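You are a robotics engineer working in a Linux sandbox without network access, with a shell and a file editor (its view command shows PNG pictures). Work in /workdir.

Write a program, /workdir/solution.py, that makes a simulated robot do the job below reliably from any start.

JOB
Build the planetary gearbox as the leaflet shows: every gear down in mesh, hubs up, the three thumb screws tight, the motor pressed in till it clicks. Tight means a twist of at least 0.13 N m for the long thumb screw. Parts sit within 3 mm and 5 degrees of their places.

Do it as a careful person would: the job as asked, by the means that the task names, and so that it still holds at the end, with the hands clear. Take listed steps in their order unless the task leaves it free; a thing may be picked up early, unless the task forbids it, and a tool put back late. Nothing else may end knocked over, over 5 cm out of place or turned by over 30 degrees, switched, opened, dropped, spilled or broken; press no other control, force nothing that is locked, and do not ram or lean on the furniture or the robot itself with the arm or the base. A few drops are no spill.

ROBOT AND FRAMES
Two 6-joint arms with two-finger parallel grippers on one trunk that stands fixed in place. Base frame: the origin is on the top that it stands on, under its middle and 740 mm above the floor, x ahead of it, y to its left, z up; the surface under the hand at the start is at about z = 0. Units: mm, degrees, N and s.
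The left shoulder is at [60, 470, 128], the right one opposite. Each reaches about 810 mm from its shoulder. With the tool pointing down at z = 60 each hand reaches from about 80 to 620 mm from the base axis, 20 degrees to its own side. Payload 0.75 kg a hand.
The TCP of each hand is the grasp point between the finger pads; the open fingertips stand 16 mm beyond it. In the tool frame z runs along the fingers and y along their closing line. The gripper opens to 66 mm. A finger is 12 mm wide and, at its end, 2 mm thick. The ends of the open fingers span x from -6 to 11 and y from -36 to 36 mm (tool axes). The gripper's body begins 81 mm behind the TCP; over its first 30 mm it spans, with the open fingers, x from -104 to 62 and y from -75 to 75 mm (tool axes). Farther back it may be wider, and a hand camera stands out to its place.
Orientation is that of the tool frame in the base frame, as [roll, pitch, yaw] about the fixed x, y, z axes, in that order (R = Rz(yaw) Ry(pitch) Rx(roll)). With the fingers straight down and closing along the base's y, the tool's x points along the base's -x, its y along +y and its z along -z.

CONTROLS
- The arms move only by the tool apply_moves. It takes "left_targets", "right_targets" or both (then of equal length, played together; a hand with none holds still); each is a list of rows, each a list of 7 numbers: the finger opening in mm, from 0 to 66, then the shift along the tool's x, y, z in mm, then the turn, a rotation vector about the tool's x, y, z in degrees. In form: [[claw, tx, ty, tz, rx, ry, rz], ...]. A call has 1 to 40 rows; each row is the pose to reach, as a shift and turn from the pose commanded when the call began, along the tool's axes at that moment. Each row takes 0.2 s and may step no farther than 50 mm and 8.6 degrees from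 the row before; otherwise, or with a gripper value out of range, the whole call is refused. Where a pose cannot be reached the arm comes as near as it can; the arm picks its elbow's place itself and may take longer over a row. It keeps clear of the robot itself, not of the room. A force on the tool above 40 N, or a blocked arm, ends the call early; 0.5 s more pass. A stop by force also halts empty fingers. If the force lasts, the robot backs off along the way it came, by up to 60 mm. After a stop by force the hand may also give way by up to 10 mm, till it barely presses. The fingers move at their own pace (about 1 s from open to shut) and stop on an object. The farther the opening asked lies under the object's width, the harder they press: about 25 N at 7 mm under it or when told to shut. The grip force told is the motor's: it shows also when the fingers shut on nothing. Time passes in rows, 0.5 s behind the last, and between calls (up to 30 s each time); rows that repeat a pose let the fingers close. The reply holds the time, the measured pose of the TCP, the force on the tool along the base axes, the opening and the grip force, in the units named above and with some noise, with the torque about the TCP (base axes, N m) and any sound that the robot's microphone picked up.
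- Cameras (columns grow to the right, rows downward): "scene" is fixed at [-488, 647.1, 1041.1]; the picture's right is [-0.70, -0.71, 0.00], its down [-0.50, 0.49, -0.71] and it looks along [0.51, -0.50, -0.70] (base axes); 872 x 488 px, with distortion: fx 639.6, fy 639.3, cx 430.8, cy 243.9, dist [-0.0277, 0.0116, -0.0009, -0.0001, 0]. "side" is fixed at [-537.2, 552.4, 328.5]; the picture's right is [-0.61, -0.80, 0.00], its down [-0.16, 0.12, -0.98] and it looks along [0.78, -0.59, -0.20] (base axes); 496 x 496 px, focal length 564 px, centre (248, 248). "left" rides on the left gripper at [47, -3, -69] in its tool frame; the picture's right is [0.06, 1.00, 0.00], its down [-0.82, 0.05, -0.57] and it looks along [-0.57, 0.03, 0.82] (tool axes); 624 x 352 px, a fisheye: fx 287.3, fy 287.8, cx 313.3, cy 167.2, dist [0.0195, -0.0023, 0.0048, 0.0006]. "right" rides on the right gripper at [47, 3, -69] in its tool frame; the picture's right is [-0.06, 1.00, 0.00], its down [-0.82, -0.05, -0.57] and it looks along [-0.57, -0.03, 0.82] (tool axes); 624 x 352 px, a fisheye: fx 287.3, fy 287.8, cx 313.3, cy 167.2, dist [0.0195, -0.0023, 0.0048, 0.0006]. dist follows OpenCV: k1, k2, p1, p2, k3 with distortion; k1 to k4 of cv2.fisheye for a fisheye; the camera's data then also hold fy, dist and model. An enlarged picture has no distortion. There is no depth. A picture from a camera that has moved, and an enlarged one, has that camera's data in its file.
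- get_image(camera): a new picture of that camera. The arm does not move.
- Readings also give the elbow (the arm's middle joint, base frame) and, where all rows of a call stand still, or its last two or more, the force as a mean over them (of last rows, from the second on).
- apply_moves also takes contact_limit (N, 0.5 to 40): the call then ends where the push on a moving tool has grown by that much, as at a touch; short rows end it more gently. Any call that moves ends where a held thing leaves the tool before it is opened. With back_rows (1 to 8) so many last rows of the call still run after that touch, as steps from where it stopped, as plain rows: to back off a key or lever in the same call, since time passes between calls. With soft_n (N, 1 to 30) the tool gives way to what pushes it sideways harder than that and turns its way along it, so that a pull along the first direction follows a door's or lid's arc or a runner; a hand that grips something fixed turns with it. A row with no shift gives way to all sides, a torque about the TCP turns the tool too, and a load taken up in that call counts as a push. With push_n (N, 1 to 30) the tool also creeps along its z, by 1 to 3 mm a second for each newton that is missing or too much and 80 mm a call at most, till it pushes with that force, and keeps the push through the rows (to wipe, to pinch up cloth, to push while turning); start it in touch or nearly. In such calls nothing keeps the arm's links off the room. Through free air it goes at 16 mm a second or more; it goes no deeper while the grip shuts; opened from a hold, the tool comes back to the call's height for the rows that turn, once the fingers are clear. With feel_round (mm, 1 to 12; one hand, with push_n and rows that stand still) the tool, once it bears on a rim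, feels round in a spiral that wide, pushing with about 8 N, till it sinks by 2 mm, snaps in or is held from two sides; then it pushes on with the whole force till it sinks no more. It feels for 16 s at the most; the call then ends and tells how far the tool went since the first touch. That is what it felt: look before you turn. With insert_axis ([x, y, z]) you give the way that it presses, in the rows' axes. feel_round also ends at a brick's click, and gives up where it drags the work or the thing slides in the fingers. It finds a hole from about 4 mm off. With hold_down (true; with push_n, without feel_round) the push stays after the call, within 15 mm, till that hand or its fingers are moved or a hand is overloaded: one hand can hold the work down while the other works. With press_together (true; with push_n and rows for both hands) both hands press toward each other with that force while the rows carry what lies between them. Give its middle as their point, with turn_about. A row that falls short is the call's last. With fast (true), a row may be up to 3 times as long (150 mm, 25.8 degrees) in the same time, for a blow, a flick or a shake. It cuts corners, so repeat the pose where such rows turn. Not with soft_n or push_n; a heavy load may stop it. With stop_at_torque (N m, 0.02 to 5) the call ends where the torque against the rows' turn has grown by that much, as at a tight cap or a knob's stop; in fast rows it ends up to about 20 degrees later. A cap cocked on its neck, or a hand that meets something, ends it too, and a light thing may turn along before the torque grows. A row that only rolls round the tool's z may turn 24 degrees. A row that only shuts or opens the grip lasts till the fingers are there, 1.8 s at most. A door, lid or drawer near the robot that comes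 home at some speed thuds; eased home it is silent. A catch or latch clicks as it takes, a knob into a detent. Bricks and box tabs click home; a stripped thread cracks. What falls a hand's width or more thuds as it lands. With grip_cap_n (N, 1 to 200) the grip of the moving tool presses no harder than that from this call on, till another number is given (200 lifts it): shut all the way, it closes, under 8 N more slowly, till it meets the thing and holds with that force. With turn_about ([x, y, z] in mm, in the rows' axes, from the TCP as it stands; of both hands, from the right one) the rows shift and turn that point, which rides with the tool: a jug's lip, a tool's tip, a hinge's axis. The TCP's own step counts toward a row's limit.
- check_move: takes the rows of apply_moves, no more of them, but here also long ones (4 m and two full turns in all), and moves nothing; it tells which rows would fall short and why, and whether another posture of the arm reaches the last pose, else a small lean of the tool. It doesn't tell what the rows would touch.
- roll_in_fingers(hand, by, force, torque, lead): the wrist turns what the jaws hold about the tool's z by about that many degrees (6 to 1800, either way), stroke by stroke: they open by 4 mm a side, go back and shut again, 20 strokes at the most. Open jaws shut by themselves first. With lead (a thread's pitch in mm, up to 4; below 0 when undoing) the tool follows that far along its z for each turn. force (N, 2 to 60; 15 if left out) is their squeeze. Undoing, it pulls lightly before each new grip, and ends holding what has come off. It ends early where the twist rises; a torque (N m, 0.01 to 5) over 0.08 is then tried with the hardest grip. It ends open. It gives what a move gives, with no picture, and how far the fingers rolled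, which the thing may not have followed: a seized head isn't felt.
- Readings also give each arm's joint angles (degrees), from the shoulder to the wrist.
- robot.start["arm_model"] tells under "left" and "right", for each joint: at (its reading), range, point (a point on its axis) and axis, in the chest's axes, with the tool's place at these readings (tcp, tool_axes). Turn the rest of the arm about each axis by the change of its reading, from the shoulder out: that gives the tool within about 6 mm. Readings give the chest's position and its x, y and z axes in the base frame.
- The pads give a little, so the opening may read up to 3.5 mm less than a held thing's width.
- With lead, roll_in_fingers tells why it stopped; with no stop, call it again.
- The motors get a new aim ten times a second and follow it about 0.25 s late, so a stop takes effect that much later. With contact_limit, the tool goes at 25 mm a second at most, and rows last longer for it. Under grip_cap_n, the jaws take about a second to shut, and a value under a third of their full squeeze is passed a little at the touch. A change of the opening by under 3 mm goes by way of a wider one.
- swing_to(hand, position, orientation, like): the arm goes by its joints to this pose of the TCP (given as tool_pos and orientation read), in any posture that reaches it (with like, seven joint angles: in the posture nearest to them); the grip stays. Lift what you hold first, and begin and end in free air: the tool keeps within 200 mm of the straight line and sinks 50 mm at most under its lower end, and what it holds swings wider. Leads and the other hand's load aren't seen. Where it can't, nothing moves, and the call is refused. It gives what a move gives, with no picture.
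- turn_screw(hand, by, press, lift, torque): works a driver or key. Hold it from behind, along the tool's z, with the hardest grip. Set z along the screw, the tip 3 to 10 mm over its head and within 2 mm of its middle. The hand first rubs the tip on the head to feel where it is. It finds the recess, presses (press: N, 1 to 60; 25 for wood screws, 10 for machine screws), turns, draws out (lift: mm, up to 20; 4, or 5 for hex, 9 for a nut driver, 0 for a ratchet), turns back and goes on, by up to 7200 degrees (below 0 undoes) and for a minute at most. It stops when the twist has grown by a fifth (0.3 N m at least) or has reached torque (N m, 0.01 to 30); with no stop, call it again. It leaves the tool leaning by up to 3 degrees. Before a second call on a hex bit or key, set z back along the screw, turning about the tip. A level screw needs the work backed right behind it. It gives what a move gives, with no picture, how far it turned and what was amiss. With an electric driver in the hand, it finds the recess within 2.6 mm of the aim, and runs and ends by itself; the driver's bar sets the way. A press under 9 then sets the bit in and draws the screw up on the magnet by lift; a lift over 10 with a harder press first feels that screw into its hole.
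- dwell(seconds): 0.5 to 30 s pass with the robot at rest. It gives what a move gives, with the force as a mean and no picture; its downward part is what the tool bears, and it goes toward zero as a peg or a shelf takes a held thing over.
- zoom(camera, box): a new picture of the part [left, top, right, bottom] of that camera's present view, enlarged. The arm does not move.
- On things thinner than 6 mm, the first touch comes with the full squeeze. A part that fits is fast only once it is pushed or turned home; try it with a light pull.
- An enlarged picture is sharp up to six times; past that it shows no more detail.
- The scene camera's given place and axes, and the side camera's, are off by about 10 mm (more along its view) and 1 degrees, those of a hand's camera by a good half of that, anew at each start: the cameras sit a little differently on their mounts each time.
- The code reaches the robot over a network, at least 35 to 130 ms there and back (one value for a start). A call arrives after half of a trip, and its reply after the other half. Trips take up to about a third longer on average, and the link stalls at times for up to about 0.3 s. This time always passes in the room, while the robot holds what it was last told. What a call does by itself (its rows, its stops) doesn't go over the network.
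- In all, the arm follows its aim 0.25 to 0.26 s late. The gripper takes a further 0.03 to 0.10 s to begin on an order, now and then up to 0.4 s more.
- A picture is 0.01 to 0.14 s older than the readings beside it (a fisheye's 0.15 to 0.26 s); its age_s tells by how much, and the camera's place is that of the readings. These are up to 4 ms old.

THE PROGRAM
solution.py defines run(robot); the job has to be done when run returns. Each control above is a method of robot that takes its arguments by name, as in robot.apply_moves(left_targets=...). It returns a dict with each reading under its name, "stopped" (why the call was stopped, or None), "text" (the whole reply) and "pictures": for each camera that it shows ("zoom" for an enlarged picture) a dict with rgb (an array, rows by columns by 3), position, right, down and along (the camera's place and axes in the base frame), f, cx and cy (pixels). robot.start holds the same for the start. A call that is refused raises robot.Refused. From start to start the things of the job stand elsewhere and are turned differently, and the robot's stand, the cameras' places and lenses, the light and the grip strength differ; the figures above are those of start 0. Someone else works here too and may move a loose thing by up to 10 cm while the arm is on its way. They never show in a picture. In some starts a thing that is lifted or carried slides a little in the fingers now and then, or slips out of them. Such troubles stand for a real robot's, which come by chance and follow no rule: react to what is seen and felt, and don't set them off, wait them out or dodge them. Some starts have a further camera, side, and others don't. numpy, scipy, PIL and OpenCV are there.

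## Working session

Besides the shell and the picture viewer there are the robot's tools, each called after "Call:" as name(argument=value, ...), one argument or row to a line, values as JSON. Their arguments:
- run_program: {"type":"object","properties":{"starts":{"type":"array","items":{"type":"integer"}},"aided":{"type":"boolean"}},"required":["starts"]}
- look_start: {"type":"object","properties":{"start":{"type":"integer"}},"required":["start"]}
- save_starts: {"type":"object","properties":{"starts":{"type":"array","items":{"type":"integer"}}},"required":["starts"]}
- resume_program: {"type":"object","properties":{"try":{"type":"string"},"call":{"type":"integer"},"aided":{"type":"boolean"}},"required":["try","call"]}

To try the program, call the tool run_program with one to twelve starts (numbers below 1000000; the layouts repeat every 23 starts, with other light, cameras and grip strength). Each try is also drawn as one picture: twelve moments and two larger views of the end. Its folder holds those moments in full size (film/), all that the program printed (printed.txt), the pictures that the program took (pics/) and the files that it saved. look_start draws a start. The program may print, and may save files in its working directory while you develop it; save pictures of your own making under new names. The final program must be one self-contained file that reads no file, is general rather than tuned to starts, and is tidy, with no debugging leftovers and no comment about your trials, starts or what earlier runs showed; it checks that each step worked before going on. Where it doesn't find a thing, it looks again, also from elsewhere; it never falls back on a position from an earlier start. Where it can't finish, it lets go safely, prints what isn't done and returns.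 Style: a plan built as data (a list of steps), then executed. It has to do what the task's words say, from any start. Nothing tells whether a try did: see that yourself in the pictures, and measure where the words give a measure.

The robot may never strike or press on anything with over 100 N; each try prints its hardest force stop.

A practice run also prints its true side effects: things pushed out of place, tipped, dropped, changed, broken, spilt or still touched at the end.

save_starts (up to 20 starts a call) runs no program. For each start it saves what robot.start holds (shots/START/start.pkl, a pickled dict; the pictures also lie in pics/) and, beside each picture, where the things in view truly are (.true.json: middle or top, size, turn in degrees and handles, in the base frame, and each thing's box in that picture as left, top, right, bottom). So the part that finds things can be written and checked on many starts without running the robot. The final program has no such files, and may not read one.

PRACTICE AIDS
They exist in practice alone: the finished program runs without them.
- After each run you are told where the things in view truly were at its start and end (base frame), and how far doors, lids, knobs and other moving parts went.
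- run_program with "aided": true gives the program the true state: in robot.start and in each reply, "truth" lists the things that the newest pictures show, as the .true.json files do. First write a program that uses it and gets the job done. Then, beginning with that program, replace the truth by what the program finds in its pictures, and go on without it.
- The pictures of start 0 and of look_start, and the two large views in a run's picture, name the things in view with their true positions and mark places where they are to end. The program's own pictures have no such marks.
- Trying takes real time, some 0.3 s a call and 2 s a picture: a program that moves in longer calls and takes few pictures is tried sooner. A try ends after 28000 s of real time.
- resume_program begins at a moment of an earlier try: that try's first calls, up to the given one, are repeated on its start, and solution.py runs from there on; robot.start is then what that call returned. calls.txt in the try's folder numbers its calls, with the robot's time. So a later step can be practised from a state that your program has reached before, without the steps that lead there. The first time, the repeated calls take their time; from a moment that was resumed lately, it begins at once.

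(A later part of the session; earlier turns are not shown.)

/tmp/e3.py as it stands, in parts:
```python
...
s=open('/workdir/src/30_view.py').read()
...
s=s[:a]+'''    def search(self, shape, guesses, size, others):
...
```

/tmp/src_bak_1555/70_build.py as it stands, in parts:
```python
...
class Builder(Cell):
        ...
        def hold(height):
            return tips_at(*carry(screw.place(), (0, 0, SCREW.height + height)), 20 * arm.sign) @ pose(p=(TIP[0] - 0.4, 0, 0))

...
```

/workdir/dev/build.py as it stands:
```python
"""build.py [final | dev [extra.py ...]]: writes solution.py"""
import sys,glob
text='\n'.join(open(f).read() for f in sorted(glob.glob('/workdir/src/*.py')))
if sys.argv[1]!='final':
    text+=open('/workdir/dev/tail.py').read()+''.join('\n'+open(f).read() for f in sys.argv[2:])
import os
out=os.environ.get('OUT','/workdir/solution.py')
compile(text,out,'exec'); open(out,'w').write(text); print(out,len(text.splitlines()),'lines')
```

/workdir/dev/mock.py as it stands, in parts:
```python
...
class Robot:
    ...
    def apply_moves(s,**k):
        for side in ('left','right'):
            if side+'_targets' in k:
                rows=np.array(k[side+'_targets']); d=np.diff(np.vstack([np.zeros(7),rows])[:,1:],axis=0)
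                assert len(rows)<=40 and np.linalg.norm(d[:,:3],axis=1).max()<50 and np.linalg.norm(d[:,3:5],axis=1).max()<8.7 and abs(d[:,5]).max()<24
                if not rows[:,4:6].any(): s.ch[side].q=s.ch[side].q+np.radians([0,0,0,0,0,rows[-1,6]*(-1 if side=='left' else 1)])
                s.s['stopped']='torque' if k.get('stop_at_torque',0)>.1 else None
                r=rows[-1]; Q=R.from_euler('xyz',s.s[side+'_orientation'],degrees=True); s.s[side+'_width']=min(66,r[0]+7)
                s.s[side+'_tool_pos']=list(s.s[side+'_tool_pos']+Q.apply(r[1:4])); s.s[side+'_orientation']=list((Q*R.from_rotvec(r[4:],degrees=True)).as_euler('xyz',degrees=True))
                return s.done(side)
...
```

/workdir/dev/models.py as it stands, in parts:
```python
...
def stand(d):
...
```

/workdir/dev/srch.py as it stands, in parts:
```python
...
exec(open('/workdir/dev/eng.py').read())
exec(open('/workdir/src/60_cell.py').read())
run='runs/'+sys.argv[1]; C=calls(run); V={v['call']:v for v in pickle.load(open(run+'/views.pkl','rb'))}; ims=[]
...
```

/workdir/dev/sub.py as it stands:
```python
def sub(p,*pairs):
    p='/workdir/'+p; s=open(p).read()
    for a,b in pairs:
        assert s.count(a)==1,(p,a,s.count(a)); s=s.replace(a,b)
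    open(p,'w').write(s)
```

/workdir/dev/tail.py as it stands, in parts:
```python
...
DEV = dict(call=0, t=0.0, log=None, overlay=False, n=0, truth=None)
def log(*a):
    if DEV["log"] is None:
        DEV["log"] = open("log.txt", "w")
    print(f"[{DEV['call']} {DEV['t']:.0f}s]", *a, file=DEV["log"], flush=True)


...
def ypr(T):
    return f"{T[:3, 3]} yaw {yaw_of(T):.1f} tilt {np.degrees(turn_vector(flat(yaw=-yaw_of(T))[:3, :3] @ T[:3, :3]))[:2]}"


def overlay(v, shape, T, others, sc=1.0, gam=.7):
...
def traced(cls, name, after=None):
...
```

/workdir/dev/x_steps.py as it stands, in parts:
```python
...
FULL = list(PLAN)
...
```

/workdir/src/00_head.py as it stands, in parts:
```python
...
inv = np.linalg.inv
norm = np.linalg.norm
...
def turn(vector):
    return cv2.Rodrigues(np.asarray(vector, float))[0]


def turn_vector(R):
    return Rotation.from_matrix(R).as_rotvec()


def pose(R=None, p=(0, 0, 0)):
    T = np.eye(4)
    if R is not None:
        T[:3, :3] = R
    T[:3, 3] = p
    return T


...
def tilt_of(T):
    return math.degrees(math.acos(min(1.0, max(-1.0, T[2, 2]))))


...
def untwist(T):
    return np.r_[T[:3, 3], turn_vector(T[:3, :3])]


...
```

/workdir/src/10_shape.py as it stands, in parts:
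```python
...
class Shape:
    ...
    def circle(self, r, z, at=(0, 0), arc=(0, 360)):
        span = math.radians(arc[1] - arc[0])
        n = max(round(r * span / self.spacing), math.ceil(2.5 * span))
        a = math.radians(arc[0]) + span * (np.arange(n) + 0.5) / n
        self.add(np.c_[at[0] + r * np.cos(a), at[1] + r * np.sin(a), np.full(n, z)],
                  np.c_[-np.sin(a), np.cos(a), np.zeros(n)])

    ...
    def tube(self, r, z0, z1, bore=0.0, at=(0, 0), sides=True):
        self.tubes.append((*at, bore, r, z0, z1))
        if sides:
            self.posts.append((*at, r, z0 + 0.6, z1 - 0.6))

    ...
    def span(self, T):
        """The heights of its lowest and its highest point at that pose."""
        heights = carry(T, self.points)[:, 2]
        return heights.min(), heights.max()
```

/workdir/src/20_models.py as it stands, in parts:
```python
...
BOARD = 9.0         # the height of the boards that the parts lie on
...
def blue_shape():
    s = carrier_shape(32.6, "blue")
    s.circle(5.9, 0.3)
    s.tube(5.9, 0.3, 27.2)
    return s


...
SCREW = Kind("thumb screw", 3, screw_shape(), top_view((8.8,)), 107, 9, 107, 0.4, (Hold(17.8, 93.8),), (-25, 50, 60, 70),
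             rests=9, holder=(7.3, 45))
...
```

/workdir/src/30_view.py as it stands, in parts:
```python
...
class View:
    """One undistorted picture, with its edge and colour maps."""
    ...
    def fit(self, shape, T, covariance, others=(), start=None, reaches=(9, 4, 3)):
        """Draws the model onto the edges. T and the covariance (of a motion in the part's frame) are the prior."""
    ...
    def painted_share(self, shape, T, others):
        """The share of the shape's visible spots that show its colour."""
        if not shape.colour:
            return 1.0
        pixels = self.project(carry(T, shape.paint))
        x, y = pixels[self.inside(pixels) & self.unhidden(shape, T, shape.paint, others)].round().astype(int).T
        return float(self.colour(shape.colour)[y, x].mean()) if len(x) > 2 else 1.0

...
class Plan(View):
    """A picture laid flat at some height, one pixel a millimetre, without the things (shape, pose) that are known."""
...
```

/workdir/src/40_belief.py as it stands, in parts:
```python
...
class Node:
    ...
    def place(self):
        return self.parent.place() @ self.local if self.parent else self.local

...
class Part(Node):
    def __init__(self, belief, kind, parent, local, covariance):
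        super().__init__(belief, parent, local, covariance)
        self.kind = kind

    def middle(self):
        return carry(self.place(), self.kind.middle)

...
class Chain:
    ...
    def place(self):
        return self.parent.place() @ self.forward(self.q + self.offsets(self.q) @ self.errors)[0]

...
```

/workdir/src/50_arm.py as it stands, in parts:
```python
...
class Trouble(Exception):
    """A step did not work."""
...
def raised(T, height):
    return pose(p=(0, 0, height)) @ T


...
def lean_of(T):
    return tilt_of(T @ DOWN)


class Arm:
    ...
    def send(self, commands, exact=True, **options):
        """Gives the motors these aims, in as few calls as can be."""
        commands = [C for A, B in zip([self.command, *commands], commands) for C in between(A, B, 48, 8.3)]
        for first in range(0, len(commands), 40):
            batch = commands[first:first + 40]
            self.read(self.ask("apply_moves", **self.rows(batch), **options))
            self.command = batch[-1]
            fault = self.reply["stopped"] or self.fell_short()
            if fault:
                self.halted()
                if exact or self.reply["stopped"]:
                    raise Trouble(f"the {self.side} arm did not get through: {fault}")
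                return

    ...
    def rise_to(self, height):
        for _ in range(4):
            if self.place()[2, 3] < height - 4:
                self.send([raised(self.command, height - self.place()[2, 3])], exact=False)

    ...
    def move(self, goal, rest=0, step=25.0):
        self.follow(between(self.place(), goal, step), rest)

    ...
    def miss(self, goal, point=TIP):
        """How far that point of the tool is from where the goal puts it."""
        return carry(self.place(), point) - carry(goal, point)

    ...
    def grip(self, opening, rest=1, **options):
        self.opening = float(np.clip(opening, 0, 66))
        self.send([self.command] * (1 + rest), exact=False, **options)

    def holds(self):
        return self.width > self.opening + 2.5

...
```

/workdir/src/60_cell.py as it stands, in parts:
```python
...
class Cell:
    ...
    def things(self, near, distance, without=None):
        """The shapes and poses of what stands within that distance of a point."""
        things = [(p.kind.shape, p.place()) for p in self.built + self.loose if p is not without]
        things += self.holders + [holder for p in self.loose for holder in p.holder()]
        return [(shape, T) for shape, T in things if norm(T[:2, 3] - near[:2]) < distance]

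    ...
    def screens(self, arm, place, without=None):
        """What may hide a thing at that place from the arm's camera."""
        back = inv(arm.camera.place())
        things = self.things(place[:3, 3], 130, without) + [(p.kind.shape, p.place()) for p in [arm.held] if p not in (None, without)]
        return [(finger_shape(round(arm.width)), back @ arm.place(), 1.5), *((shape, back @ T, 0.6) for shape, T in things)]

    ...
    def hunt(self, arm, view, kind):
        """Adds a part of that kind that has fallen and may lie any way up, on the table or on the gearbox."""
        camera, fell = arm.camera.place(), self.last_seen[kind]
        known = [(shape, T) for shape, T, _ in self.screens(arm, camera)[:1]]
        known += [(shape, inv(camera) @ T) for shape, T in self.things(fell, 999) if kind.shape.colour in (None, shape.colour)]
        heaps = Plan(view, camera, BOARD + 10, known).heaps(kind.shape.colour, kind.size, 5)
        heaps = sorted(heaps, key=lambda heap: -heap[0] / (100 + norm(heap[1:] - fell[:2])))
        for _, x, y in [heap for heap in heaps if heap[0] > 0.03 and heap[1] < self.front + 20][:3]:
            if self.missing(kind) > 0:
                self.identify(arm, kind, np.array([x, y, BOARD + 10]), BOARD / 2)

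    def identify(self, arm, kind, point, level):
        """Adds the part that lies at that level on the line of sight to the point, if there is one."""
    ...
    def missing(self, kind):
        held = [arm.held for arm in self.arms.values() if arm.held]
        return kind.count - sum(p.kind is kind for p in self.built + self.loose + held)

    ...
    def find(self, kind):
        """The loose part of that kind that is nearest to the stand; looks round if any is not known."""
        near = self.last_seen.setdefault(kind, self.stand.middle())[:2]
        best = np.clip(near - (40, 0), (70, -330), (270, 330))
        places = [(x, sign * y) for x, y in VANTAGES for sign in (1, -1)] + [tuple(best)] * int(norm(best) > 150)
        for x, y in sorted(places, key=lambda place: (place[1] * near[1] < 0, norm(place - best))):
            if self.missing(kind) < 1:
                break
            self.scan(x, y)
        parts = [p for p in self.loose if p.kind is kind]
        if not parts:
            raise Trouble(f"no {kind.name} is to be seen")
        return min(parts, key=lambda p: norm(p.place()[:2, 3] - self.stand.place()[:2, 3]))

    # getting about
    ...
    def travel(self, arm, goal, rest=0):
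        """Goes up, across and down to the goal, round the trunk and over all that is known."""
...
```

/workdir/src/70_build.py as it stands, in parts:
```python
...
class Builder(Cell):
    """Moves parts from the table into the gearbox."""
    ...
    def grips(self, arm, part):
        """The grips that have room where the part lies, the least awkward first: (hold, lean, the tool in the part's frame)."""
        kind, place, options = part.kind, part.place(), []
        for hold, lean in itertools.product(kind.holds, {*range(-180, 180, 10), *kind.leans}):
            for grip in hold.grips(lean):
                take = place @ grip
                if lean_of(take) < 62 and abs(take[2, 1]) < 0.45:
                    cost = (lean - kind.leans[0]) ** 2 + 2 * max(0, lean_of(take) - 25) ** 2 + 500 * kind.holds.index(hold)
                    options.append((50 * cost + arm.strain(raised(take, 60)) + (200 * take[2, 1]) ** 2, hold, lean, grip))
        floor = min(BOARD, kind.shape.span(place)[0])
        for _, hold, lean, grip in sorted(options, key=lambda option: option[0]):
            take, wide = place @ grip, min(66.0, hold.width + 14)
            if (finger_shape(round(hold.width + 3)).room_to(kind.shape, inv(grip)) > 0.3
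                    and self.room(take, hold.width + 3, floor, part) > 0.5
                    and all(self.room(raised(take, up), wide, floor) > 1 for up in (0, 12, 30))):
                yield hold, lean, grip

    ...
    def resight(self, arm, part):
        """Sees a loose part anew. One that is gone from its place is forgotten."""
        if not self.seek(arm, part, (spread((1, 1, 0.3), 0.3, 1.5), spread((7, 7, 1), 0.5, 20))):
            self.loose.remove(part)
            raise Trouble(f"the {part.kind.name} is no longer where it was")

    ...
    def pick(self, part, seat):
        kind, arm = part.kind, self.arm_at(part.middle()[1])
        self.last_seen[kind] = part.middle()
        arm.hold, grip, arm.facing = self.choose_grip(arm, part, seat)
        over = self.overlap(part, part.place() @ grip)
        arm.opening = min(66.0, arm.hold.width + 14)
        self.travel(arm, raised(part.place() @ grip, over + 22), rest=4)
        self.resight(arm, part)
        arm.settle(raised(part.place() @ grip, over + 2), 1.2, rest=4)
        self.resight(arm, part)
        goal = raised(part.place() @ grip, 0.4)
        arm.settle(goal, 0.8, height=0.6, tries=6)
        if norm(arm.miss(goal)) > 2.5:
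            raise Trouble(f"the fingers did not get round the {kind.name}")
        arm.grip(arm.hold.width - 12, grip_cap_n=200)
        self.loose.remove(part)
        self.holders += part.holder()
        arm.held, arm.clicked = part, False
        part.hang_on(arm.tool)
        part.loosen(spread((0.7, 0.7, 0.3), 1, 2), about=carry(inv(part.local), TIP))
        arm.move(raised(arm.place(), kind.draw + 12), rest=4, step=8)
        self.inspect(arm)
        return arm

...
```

View /workdir/view/m1.png

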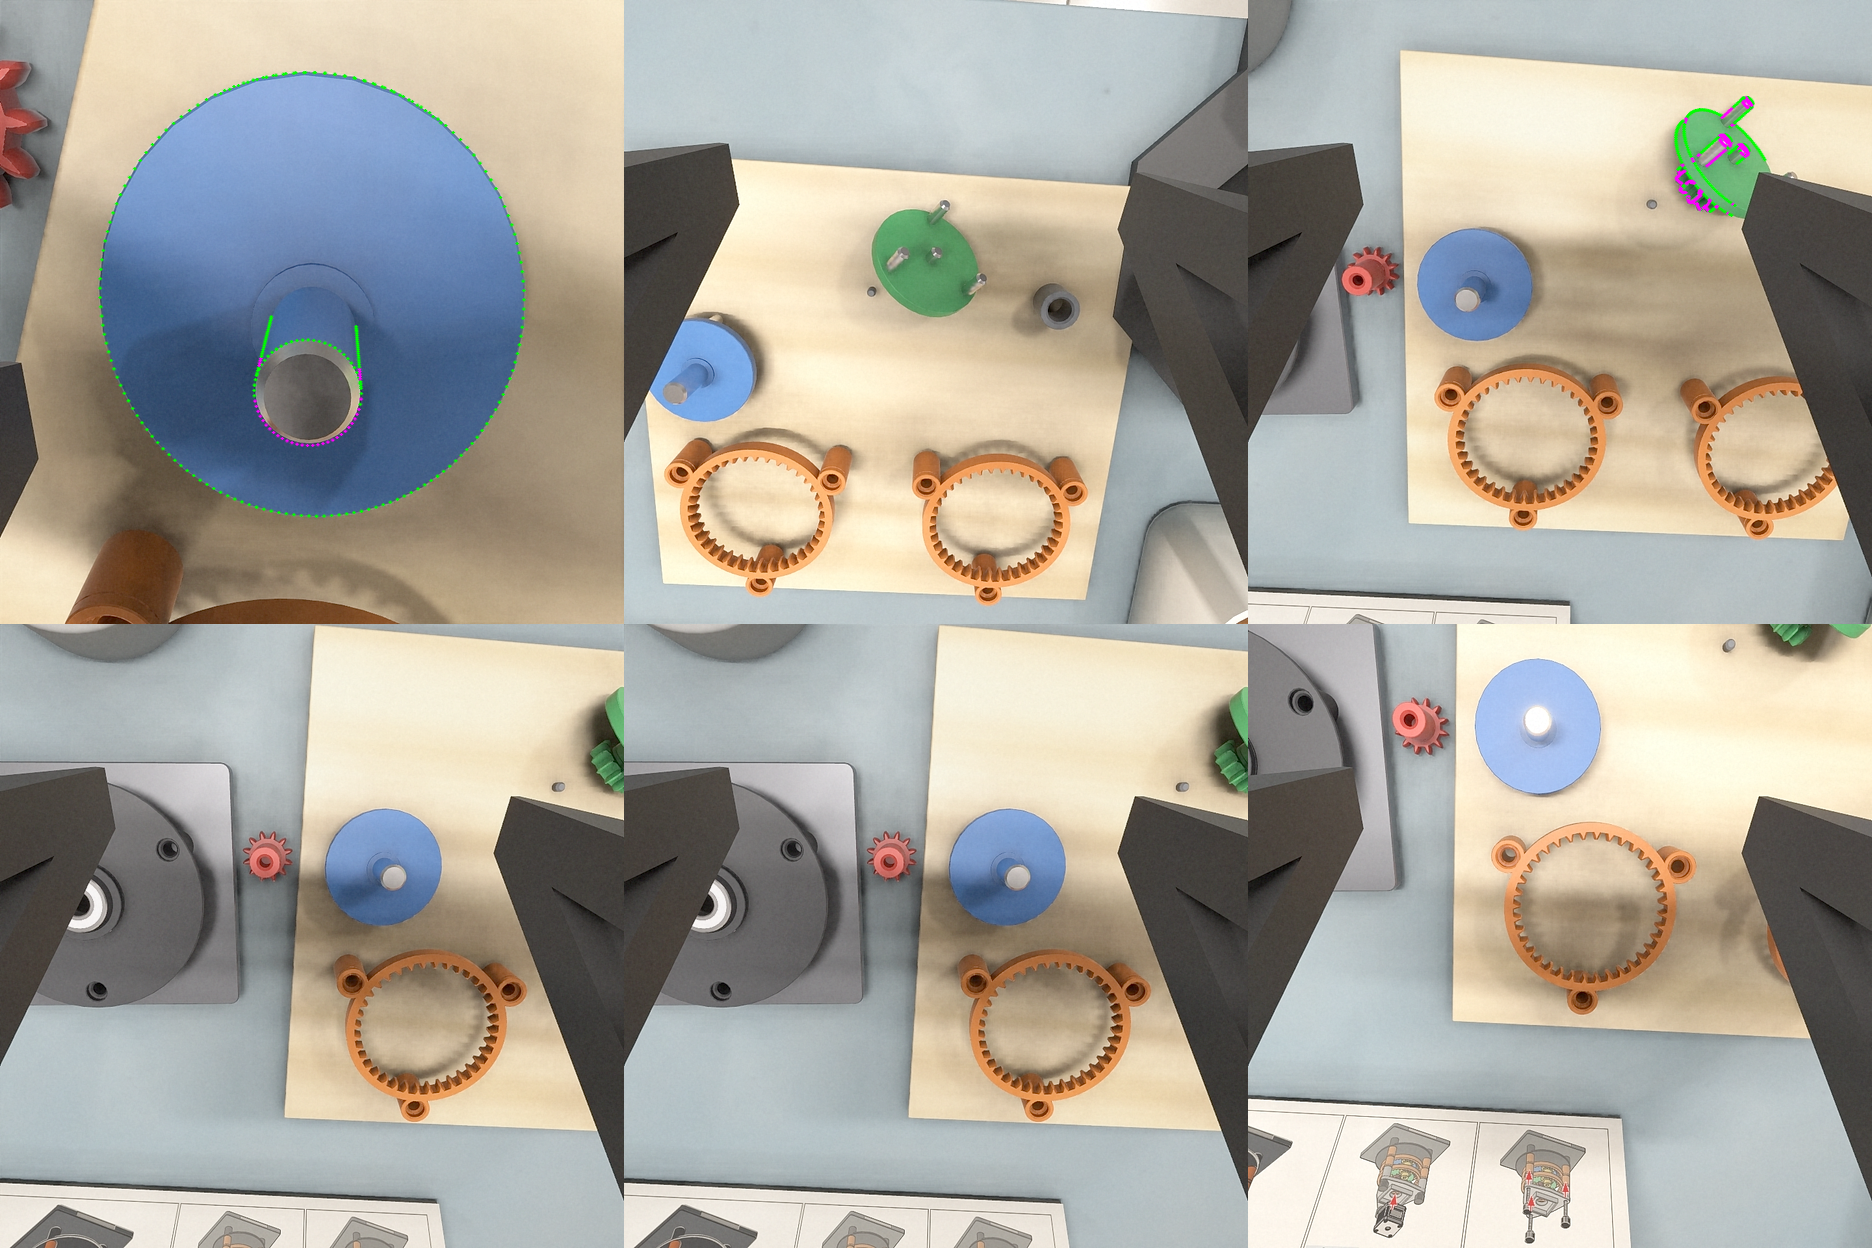

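```bash
cd /workdir && for f in runs/02[34]_start*/log.txt; do if grep -q "left the\|slipped\|leaves" $f; then echo "== $f"; grep -B4 -A6 "left the\|slipped\|leaves" $f | grep -v "fit \|check_move" | cut -c1-190 | head -12; fi; done
```

```text
== runs/023_start10/log.txt
[394 629s]   arrive   miss [-0.18 -0.21 -0.01] turn [ 0.13  0.02 -0.14] F [0.05 0.1  2.09]
[395 630s]   grip (36.7,) width 47.7 force 31.8 tips [ 178.08 -166.4    46.5 ] F [0.5  0.23 2.7 ]
[397 632s]   inspect width 47.7 tips in part [ 0.13  0.05 37.02] [ -2.68   0.02 -53.02] yaw 0.1 tilt [0.11 0.09]
[398 635s]    * apply_moves {'stopped': 'stopped in row 9 (right hand): the held thing left the tool; the commanded pose is now the measured one', 'stopped in row 9 (right hand)': 'the held 
[398 635s]   TROUBLE in travel : the right arm did not get through: stopped in row 9 (right hand): the held thing left the tool; the commanded pose is now the measured one
[398 635s]   offset lid [ -24.   -145.31   -4.21] tilt 1.2 turn -5.8
[399 636s]   grip (54.7,) width 54.9 force 0.1 tips [ 175.77 -142.88  114.18] F [1.35 5.   0.14]
[400 638s]   recover False
[403 643s]   travel right to [ 135.38 -142.79  195.  ] yaw 0 miss [ 0.58 -0.16 -1.01]
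== runs/023_start11/log.txt
[364 571s]   resight [ 177.18 -168.21    9.81] yaw -0.5 tilt [-0.05 -0.1 ]
[365 573s]   arrive   miss [ 0.03  0.03 -0.09] turn [-0.17 -0.02 -0.08] F [0.39 0.9  2.56]
[366 574s]   grip (36.7,) width 47.5 force 33.2 tips [ 177.35 -168.21   46.49] F [0.62 0.58 6.13]
[367 576s]    * apply_moves {'stopped': 'stopped in row 6 (right hand): the held thing left the tool; the commanded pose is now the measured one', 'stopped in row 6 (right hand)': 'the held 
[367 576s]   TROUBLE in pick : the right arm did not get through: stopped in row 6 (right hand): the held thing left the tool; the commanded pose is now the measured one
[367 576s]   offset lid [  37.69 -167.45  -60.95] tilt 0.2 turn 6.5
[368 578s]   grip (54.7,) width 54.9 force 0.1 tips [ 176.69 -169.71   57.33] F [0.17 1.25 0.37]
[369 580s]   recover False
[372 586s]   travel right to [ 136.6 -169.7  195. ] yaw 0 miss [ 0.02 -0.11 -1.29]
== runs/023_start13/log.txt
[102 178s]   arrive   miss [ 0.11 -0.37  0.05] turn [-0.16  0.12  0.04] F [-0.22 -0.56  2.7 ]
[103 179s]   grip (45.8,) width 56.2 force 27.4 tips [ 94.21 330.12  36.66] F [-0.59 -0.17  3.43]
[105 182s]   inspect width 56.2 tips in part [-0.31  0.45 26.97] [ -1.92   0.16 -42.97] yaw 60.0 tilt [ 0.05 -0.25]
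[106 185s]    * apply_moves {'stopped': 'stopped in row 14 (left hand): the held thing left the tool; the commanded pose is now the measured one', 'stopped in row 14 (left hand)': 'the held 
[106 185s]   TROUBLE in travel : the left arm did not get through: stopped in row 14 (left hand): the held thing left the tool; the commanded pose is now the measured one
[106 185s]   offset blue carrier [-25.85 181.39  51.38] tilt 0.7 turn -33.5
[107 187s]   grip (63.8,) width 63.6 force 0.0 tips [123.55 177.47  96.41] F [ 0.11 -1.51  0.51]
[108 189s]   recover False
[111 194s]   travel left to [ 84.02 177.61 195.  ] yaw 0 miss [-0.2   0.74  0.62]
[113 197s]   travel left to [ 70. 190. 195.] yaw 0 miss [-0.62 -0.29  0.28]
[115 200s]   travel left to [110. 100. 195.] yaw 0 miss [-0.36  0.43 -1.01]
== runs/023_start17/log.txt
[531 915s]   roll_to (-160, 23.3) False q6 159.2 axis [130.42  55.33 128.71] F [ 0.9 -0.3  0.4] T -0.01 w 23.7 g 0.1
[532 915s]   see_screw head in tool [ 1.62 -0.6  10.32] in lid [-23.8   41.77 -54.77]
[532 915s]   offset thumb screw [ 0.2   0.2  -3.77] tilt 0.1 turn 3.3
[533 921s]    * apply_moves {'stopped': 'stopped in row 17 (left hand): the held thing left the tool; the commanded pose is now the measured one', 'stopped in row 17 (left hand)': 'the held 
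[533 921s]   TROUBLE in roll_to : the left hand did not get round: stopped in row 17 (left hand): the held thing left the tool; the commanded pose is now the measured one
[534 922s]   grip (23.3,) width 23.0 force 0.0 tips [136.95  48.38 129.65] F [-0.23  0.43 -0.19]
[537 927s]   roll_to (0, 23.3) False q6 -0.3 axis [136.31  51.46 155.8 ] F [ 0.5 -0.1 -2.8] T -0.01 w 23.0 g 0.0
[537 927s]   recover False
[540 932s]   travel left to [128.83  55.3  149.47] yaw -30 miss [-0.07  0.19  0.86]
== runs/023_start18/log.txt
[646 1183s]   roll_to (-160, 23.3) False q6 -159.6 axis [111.2  -54.27 128.92] F [0.4 1.5 0.3] T 0.0 w 23.8 g 0.1
[647 1183s]   see_screw head in tool [ 0.83 -0.73 11.13] in lid [-23.36 -42.39 -54.8 ]
[647 1183s]   offset thumb screw [ 0.64 -0.82 -3.8 ] tilt 0.4 turn 1.6
[648 1191s]    * apply_moves {'stopped': 'stopped in row 17 (right hand): the held thing left the tool; the commanded pose is now the measured one', 'stopped in row 17 (right hand)': 'the he
[648 1191s]   TROUBLE in roll_to : the right hand did not get round: stopped in row 17 (right hand): the held thing left the tool; the commanded pose is now the measured one
[649 1192s]   grip (23.3,) width 23.0 force 0.0 tips [105.25 -47.33 130.25] F [-0.12  1.75  0.14]
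[652 1197s]   roll_to (0, 23.3) False q6 0.2 axis [105.76 -50.94 159.74] F [-0.3  1.4 -0.7] T 0.01 w 23.0 g 0.0
[652 1197s]   recover False
[655 1202s]   travel right to [109.46 -55.41 148.88] yaw 30 miss [ 1.48 -0.58  2.16]
== runs/024_start21/log.txt
[391 648s]   arrive   miss [-0.48 -0.24 -0.07] turn [-0.04  0.18 -0.05] F [-0.11  0.6   2.  ]
[392 650s]   grip (36.7,) width 47.5 force 28.2 tips [ 169.87 -177.05   45.92] F [0.7  0.39 4.73]
[394 652s]   inspect width 47.5 tips in part [-1.09  0.   36.3 ] [ -1.4    0.18 -52.3 ] yaw 0.1 tilt [ 0.29 -0.03]
[395 655s]    * apply_moves {'stopped': 'stopped in row 9 (right hand): the held thing left the tool; the commanded pose is now the measured one', 'stopped in row 9 (right hand)': 'the held 
[395 655s]   TROUBLE in travel : the right arm did not get through: stopped in row 9 (right hand): the held thing left the tool; the commanded pose is now the measured one
[395 655s]   offset lid [  11.14 -151.93  -12.56] tilt 1.0 turn -1.8
[396 656s]   grip (54.7,) width 55.1 force 0.0 tips [ 166.12 -153.    105.07] F [1.87 5.   0.08]
[397 658s]   recover False
[400 663s]   travel right to [ 127.11 -153.25  195.  ] yaw 0 miss [-1.12 -0.92 -0.4 ]
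```

```bash
cd /workdir && cat > /tmp/e4.py <<'E'
import sys; sys.path.insert(0,'/workdir/dev')
from sub import sub
sub('src/20_models.py',
("""    s.circle(5.9, 0.3)
    s.tube(5.9, 0.3, 27.2)
""","""    for r, z in ((4.95, 0), (5.9, 0.9), (8.2, 26.2)):
        s.circle(r, z)
    s.tube(5.9, 0.9, 27.2)
"""))
sub('src/40_belief.py',
("        self.kind = kind\n","        self.kind, self.tried = kind, []\n"))
sub('src/60_cell.py',
("""        known = [(shape, T) for shape, T, _ in self.screens(arm, camera)[:1]]
        known += [(shape, inv(camera) @ T) for shape, T in self.things(fell, 999) if kind.shape.colour in (None, shape.colour)]
        heaps = Plan(view, camera, BOARD + 10, known).heaps(kind.shape.colour, kind.size, 5)
        heaps = sorted(heaps, key=lambda heap: -heap[0] / (100 + norm(heap[1:] - fell[:2])))
        for _, x, y in [heap for heap in heaps if heap[0] > 0.03 and heap[1] < self.front + 20][:3]:
            if self.missing(kind) > 0:
                self.identify(arm, kind, np.array([x, y, BOARD + 10]), BOARD / 2)
""","""        known = [(shape, inv(camera) @ T) for shape, T in self.things(fell, 999) if kind.shape.colour in (None, shape.colour)]
        heaps = Plan(view, camera, BOARD + 10, known).heaps(kind.shape.colour, kind.size, 5)
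        heaps = sorted(heaps, key=lambda heap: -heap[0] / (100 + norm(heap[1:] - fell[:2])))
        points = [np.array([x, y, BOARD + 10]) for score, x, y in heaps if score > 0.03 and x < self.front + 20][:3]
        top = np.r_[self.stand.middle()[:2], max(p.middle()[2] for p in self.built if p.kind is not SCREW) + 12]
        places = [(point, BOARD / 2) for point in points]
        for point in [*points, top] if norm(fell[:2] - top[:2]) < 100 else []:
            over = point + (point - camera[:3, 3]) * (top[2] - point[2]) / (point[2] - camera[2, 3])
            places += [(over, top[2] - 10)] * int(norm(over - top) < 70)
        for point, level in places:
            if self.missing(kind) > 0:
                self.identify(arm, kind, point, level)
"""),
("""        if not parts:
            raise Trouble(f"no {kind.name} is to be seen")
""","""        if not parts:
            self.upset = bool(self.homes)
            raise Trouble(f"no {kind.name} is to be seen")
"""))
sub('src/70_build.py',
("""                    options.append((50 * cost""","""                    cost += 2000 * sum(norm(turn_vector(R.T @ take[:3, :3])) < 0.5 for R in part.tried)
                    options.append((50 * cost"""),
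("""        arm.opening = min(66.0, arm.hold.width + 14)
        self.travel(arm, raised(part.place() @ grip, over + 22), rest=4)
        self.resight(arm, part)
""","""        wide = arm.opening = min(66.0, arm.hold.width + 14)
        part.tried.append((part.place() @ grip)[:3, :3])
        self.travel(arm, raised(part.place() @ grip, over + 22), rest=4)
        self.resight(arm, part)
"""),
("""        if norm(arm.miss(goal)) > 2.5:
            raise Trouble(f"the fingers did not get round the {kind.name}")
        arm.grip(arm.hold.width - 12, grip_cap_n=200)
""","""        if norm(arm.miss(goal)) < 2.5:
            arm.grip(arm.hold.width - 12, grip_cap_n=200)
        if not (arm.holds() and abs(arm.width + 1 - arm.hold.width) < 3.5):
            arm.grip(wide)
            arm.rise_to(goal[2, 3] + over + 10)
            raise Trouble(f"the fingers did not get round the {kind.name}")
"""))
E
python3 /tmp/e4.py; cat > dev/x_drop.py <<'E'


# practice only: lets chosen parts fall on their way, to try the recovery
DROPS = dict(globals().get("DROPS", {}))
_insert = Builder.insert
def insert(self, arm, seat):
    index = next(i for i, step in enumerate(FULL) if step[2] is seat and step[1] is Builder.fit_part)
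    if index in DROPS:
        (dx, dy, dz), lean = DROPS.pop(index)
        shut, T = arm.opening, arm.place()
        goal = pose(p=(dx, dy, dz)) @ T @ pose(turn([0, math.radians(lean), 0]))
        arm.move(raised(T, dz)); arm.move(goal, rest=2)
        log("DROP", seat.kind.name, ypr(arm.held.place()))
        arm.grip(66, rest=3); arm.move(raised(arm.place(), 40)); arm.grip(shut, rest=3)
        raise Trouble("dropped for practice")
    return _insert(self, arm, seat)
Builder.insert = insert
traced(Cell, "admit", lambda cell, out, arm, kind, fit, doubt: f"{kind.name} missing {cell.missing(kind)} " + (ypr(cell.loose[-1].place()) + f" tilt {tilt_of(cell.loose[-1].place()):.0f} span {np.round(kind.shape.span(cell.loose[-1].place()), 1)}" if cell.loose else ""))
_search = View.search
def search(self, shape, guesses, size, others):
    t0 = time.process_time(); fit = _search(self, shape, guesses, size, others)
    log(f"      search: {fit.score:.2f} n{fit.count} paint {self.painted_share(shape, fit.T, others):.1f} {time.process_time() - t0:.1f}s")
    os.makedirs("ov", exist_ok=True); cv2.imwrite(f"ov/{DEV['call']:04d}_search.jpg", overlay(self, shape, fit.T, others))
    return fit
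View.search = search
_heaps = Plan.heaps
def heaps(self, *a):
    out = _heaps(self, *a); log("      heaps", a, np.round(out, 2).tolist()); return out
Plan.heaps = heaps
_set_down = Builder.set_down
def set_down(self, arm):
    part = arm.held; _set_down(self, arm); log("  set down at", ypr(part.place()), f"tilt {tilt_of(part.place()):.0f} lean {lean_of(arm.place()):.0f} cpu {time.process_time():.0f}")
Builder.set_down = set_down
E
python3 dev/build.py dev dev/x_drop.py dev/x_steps.py && python3 dev/mock.py | cut -c1-200; grep TROUBLE /tmp/mock/log.txt | head -3
```

```text
/workdir/solution.py 2136 lines
[73 0s]   TROUBLE in pick : the fingers did not get round the bearing
[83 0s]   TROUBLE in pick : the fingers did not get round the bearing
[93 0s]   TROUBLE in pick : the fingers did not get round the bearingTraceback (most recent call last):
  File "/workdir/dev/mock.py", line 48, in <module>
    os.makedirs('/tmp/mock',exist_ok=True); os.chdir('/tmp/mock'); mod.run(Robot()); print('ok')
                                                                   ~~~~~~~^^^^^^^^^
  File "/workdir/solution.py", line 2132, in run
    plain_run(robot)
    ~~~~~~~~~^^^^^^^
  File "/workdir/solution.py", line 1898, in run
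    builder.carry_out(*steps[0][1:])
    ~~~~~~~~~~~~~~~~~^^^^^^^^^^^^^^^
  File "/workdir/solution.py", line 2114, in carry_out
    return plain_carry_out(cell, act, seat)
  File "/workdir/solution.py", line 1855, in carry_out
    return act(self, seat)
  File "/workdir/solution.py", line 1710, in fit_part
    arm = self.pick(self.find(seat.kind), seat)
  File "/workdir/solution.py", line 2005, in call
    out = plain(self, *a, **k)
  File "/workdir/solution.py", line 1622, in pick
    self.travel(arm, raised(part.place() @ grip, over + 22), rest=4)
    ~~~~~~~~~~~^^^^^^^^^^^^^^^^^^^^^^^^^^^^^^^^^^^^^^^^^^^^^^^^^^^^^
  File "/workdir/solution.py", line 2005, in call
    out = plain(self, *a, **k)
  File "/workdir/solution.py", line 1451, in travel
    return arm.follow(way[1:], rest)
           ~~~~~~~~~~^^^^^^^^^^^^^^^
  File "/workdir/solution.py", line 1079, in follow
    self.send(commands + commands[-1:] * rest)
    ~~~~~~~~~^^^^^^^^^^^^^^^^^^^^^^^^^^^^^^^^^
  File "/workdir/solution.py", line 1048, in send
    self.read(self.ask("apply_moves", **self.rows(batch), **options))
              ~~~~~~~~^^^^^^^^^^^^^^^^^^^^^^^^^^^^^^^^^^^^^^^^^^^^^^
  File "/workdir/solution.py", line 1012, in ask
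    return getattr(self.robot, control)(**arguments)
           ~~~~~~~~~~~~~~~~~~~~~~~~~~~~^^^^^^^^^^^^^
  File "/workdir/solution.py", line 1929, in call
    reply = getattr(self.robot, name)(**k)
  File "/workdir/dev/mock.py", line 17, in apply_moves
    assert len(rows)<=40 and np.linalg.norm(d[:,:3],axis=1).max()<50 and np.linalg.norm(d[:,3:5],axis=1).max()<8.7 and abs(d[:,5]).max()<24
           ^^^^^^^^^^^^^^^^^^^^^^^^^^^^^^^^^^^^^^^^^^^^^^^^^^^^^^^^^^^^^^^^^^^^^^^^^^^^^^^^^^^^^^^^^^^^^^^^^^^^^^^^^^^^^^^^^^^^^^^^^^^^^^^^
AssertionError
```

```bash
cd /workdir && sed -i 's/min(66,r\[0\]+7)/min(66,r[0]+11)/' dev/mock.py && python3 - <<'E'
import sys; sys.path.insert(0,'/workdir/dev')
from sub import sub
sub('src/50_arm.py',
("""        for first in range(0, len(commands), 40):
            batch = commands[first:first + 40]
""","""        while commands:
            batch = list(itertools.takewhile(lambda C: norm(untwist(inv(self.command) @ C)[3:]) < 2, commands[:40]))
            del commands[:len(batch)]
"""))
E
python3 dev/build.py dev dev/x_drop.py dev/x_steps.py && python3 dev/mock.py | cut -c1-200; grep TROUBLE /tmp/mock/log.txt | head -3
```

```text
/workdir/solution.py 2137 linesTraceback (most recent call last):
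  File "/workdir/dev/mock.py", line 48, in <module>
    os.makedirs('/tmp/mock',exist_ok=True); os.chdir('/tmp/mock'); mod.run(Robot()); print('ok')
                                                                   ~~~~~~~^^^^^^^^^
  File "/workdir/solution.py", line 2133, in run
    plain_run(robot)
    ~~~~~~~~~^^^^^^^
  File "/workdir/solution.py", line 1899, in run
    builder.carry_out(*steps[0][1:])
    ~~~~~~~~~~~~~~~~~^^^^^^^^^^^^^^^
  File "/workdir/solution.py", line 2115, in carry_out
    return plain_carry_out(cell, act, seat)
  File "/workdir/solution.py", line 1856, in carry_out
    return act(self, seat)
  File "/workdir/solution.py", line 1714, in fit_part
    self.insert(arm, seat)
    ~~~~~~~~~~~^^^^^^^^^^^
  File "/workdir/solution.py", line 2080, in insert
    index = next(i for i, step in enumerate(FULL) if step[2] is seat and step[1] is Builder.fit_part)
StopIteration
```

```bash
cd /workdir && sed -i 's/ and step\[1\] is Builder.fit_part)/)/' dev/x_drop.py && python3 dev/build.py dev dev/x_drop.py dev/x_steps.py && python3 dev/mock.py | cut -c1-200; grep TROUBLE /tmp/mock/log.txt | head -3
```

```text
/workdir/solution.py 2137 lines
Stopped: the fingers did not get round the ring gear.
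Not done: the lower ring gear onto the stand; planet gear 1 onto the blue carrier; planet gear 2 onto the blue carrier; planet gear 3 onto the blue carrier; the green carrier between the planets; the 
cpu 7
ok
[116 0s]   TROUBLE in pick : the fingers did not get round the ring gear
[126 0s]   TROUBLE in pick : the fingers did not get round the ring gear
[137 0s]   TROUBLE in pick : the fingers did not get round the ring gear
```

```bash
cd /workdir && sed -i 's/min(66,r\[0\]+11)/(min(66,r[0]+11) if r[0] else 7.5)/' dev/mock.py && python3 dev/mock.py | cut -c1-200; grep TROUBLE /tmp/mock/log.txt | head -3
```

```text
The gearbox is built.
cpu 17
ok
```

Call:
run_program(
  starts=[32],
)

```text
start 32: the program ran to its end; ended at 1121 s after 643 calls; force stops 0; side effects: none; picture: runs/026_start32/film.png
truly, at the start (base frame, mm): gearbox stand middle [136.0, -4.0, 20.0], turned -83.0 degrees; wide ball bearing middle [25.0, 140.0, 13.0], turned -90.0 degrees; blue planet carrier middle [45.0, 330.0, 33.0], turned -90.0 degrees; green planet carrier middle [45.0, 230.0, 29.0], turned -90.0 degrees; orange ring gear middle [180.0, 308.0, 23.0], turned -90.0 degrees; yellow planet gear middle [73.0, -132.0, 18.0], turned -90.0 degrees; yellow planet gear middle [73.0, -192.0, 18.0], turned -83.0 degrees; yellow planet gear middle [73.0, -252.0, 18.0], turned -76.0 degrees; orange ring gear middle [180.0, 172.0, 23.0], turned -90.0 degrees; yellow planet gear middle [13.0, -132.0, 18.0], turned -90.0 degrees; yellow planet gear middle [13.0, -192.0, 18.0], turned -83.0 degrees; yellow planet gear middle [13.0, -252.0, 18.0], turned -76.0 degrees; red sun gear middle [87.0, 140.0, 24.0], turned -90.0 degrees; grey gearbox lid middle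 [187.0, -168.0, 32.0], turned -90.0 degrees; long thumb screw middle [145.0, -348.0, 63.0], turned -90.0 degrees; long thumb screw middle [83.0, -348.0, 63.0], turned -90.0 degrees
truly, at the end (base frame, mm): gearbox stand middle [134.0, -5.0, 20.0], turned -81.0 degrees; wide ball bearing middle [134.0, -5.0, 40.0], turned -81.0 degrees; blue planet carrier middle [134.0, -5.0, 42.0], turned -22.0 degrees; green planet carrier middle [134.0, -5.0, 71.0], turned -22.0 degrees; orange ring gear middle [141.0, -4.0, 70.0], turned -81.0 degrees; yellow planet gear middle [158.0, -2.0, 59.0], turned -80.0 degrees; yellow planet gear middle [125.0, -27.0, 84.0], turned -80.0 degrees; orange ring gear middle [141.0, -4.0, 45.0], turned -81.0 degrees; yellow planet gear middle [125.0, -28.0, 59.0], turned -80.0 degrees; yellow planet gear middle [120.0, 13.0, 84.0], turned -78.0 degrees; yellow planet gear middle [158.0, -2.0, 84.0], turned -78.0 degrees; red sun gear middle [134.0, -5.0, 91.0], turned -84.0 degrees; grey gearbox lid middle [144.0, -4.0, 103.0], turned -81.0 degrees; long thumb screw middle [182.0, 2.0, 79.0], turned -38.0 degrees; long thumb screw middle [104.0, 32.0, 79.0], turned -52.0 degrees; long thumb screw middle [117.0, -50.0, 79.0], turned -117.0 degrees
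The gearbox is built.
cpu 109
```

```bash
cd /workdir; f=runs/026_start32/log.txt; grep "TROUBLE\|recover\|   \* \|sits False" $f | grep -v "torque grew\|check_move" | cut -c1-200; grep "choose_grip" $f | cut -c1-160; grep -c heaps $f; ls runs/026_start32/state* | xargs -n1 basename | tr '\n' ' '
```

```text
[128 215s]   TROUBLE in resight : the ring gear is no longer where it was
[128 215s]   recover False
[636 1111s]    * apply_moves {'heard': 'snap'}
[69 139s]   choose_grip w 28 lean in part 0 take [ 27.76 139.61  14.48] facing -15 lean 1 put facing -8.130937033325376 cpu 43.8
[100 170s]   choose_grip w 57.8 lean in part 0 take [ 48.29 329.62  34.46] facing -75 lean 0 put facing -8.073391186444322 cpu 45.5
[125 210s]   choose_grip w 8.5 lean in part 0 take [193.93 203.55  29.83] facing -30 lean 0 put facing -23.04965962792349 cpu 47.7
[133 221s]   choose_grip w 8.5 lean in part 0 take [167.52 191.02  29.6 ] facing -31 lean 0 put facing -23.049660253939724 cpu 49.9
[158 260s]   choose_grip w 15 lean in part 0 take [  74.07 -133.38   19.61] facing 15 lean 0 put facing 22.036950835374615 cpu 52.2
[184 299s]   choose_grip w 15 lean in part 0 take [  13.35 -132.64   20.41] facing 15 lean 0 put facing 24.58916246976771 cpu 55.6
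[212 341s]   choose_grip w 15 lean in part 0 take [  73.13 -193.69   21.36] facing 7 lean 1 put facing 8.969919622787176 cpu 59.1
[240 388s]   choose_grip w 57.8 lean in part 0 take [ 47.08 228.9   28.75] facing -15 lean 0 put facing 48.50784108486765 cpu 62.3
[262 418s]   choose_grip w 8.5 lean in part 0 take [194.65 339.76  30.05] facing -30 lean 0 put facing -23.157847277812852 cpu 65.5
[290 465s]   choose_grip w 15 lean in part 0 take [  12.02 -192.67   19.62] facing 7 lean 0 put facing 10.110616711037956 cpu 68.1
[313 498s]   choose_grip w 15 lean in part 0 take [  72.35 -252.82   19.95] facing 14 lean 1 put facing 10.561438452295334 cpu 71.7
[337 534s]   choose_grip w 15 lean in part 0 take [  11.38 -252.66   20.  ] facing 14 lean 0 put facing 9.861192501167066 cpu 74.9
[363 578s]   choose_grip w 15 lean in part 0 take [ 87.77 138.97  28.61] facing -15 lean 0 put facing -12.628582283280366 cpu 78.2
[386 615s]   choose_grip w 48.7 lean in part 0 take [ 176.62 -169.33   46.24] facing -0 lean 0 put facing 6.866354083836564 cpu 81.9
[410 648s]   choose_grip w 17.8 lean in part 25 take [ 145.05 -350.59  103.62] facing -61 lean 25 put facing 11.136241288927305 cpu 85.4
[438 696s]   choose_grip w 17.8 lean in part 25 take [  82.68 -350.09  105.28] facing -45 lean 25 put facing 13.16436223274564 cpu 87.7
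[467 746s]   choose_grip w 17.8 lean in part 25 take [  21.35 -348.51  103.73] facing 13 lean 26 put facing 6.928123809426394 cpu 90.2
[601 1049s]   choose_grip w 42 lean in part 0 take [ 199.75 -283.76   57.11] facing -0 lean 1 put facing 7.1406650287487725 cpu 104.4
0
state_00_0.pkl state_01_66.pkl state_02_90.pkl state_03_123.pkl state_04_155.pkl state_05_182.pkl state_06_210.pkl state_07_237.pkl state_08_260.pkl state_09_287.pkl state_10_311.pkl state_11_335.pkl state_12_360.pkl state_13_383.pkl state_14_408.pkl state_15_436.pkl state_16_465.pkl state_17_493.pkl state_18_525.pkl state_19_561.pkl state_20_599.pkl state_21_632.pkl 
```

```bash
cd /workdir && grep "=====\|END" runs/026_start32/log.txt | awk '{print $1,$4,$NF}' | tr '\n' ';'; echo; grep -h "END" runs/024_start*/log.txt | tr '\n' ';'
```

```text
[0 0 0;[66 1 246;[90 2 312;[123 3 378;[155 4 458;[182 5 535;[210 6 603;[237 7 667;[260 8 730;[287 9 821;[311 10 900;[335 11 979;[360 12 1081;[383 13 1163;[408 14 1273;[436 15 1396;[465 16 1537;[493 17 1699;[525 18 1941;[561 19 2205;[599 20 2540;[632 21 2657;[643 real 2696;
[610 1037s] END real 2622;[701 1241s] END real 3108;[727 1261s] END real 2944;[665 1205s] END real 2896;[609 1073s] END real 2669;[672 1199s] END real 3084;[639 1092s] END real 2644;[601 1025s] END real 2685;[663 1206s] END real 2791;[617 1056s] END real 2777;[628 1064s] END real 2841;[644 1159s] END real 2969;
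```

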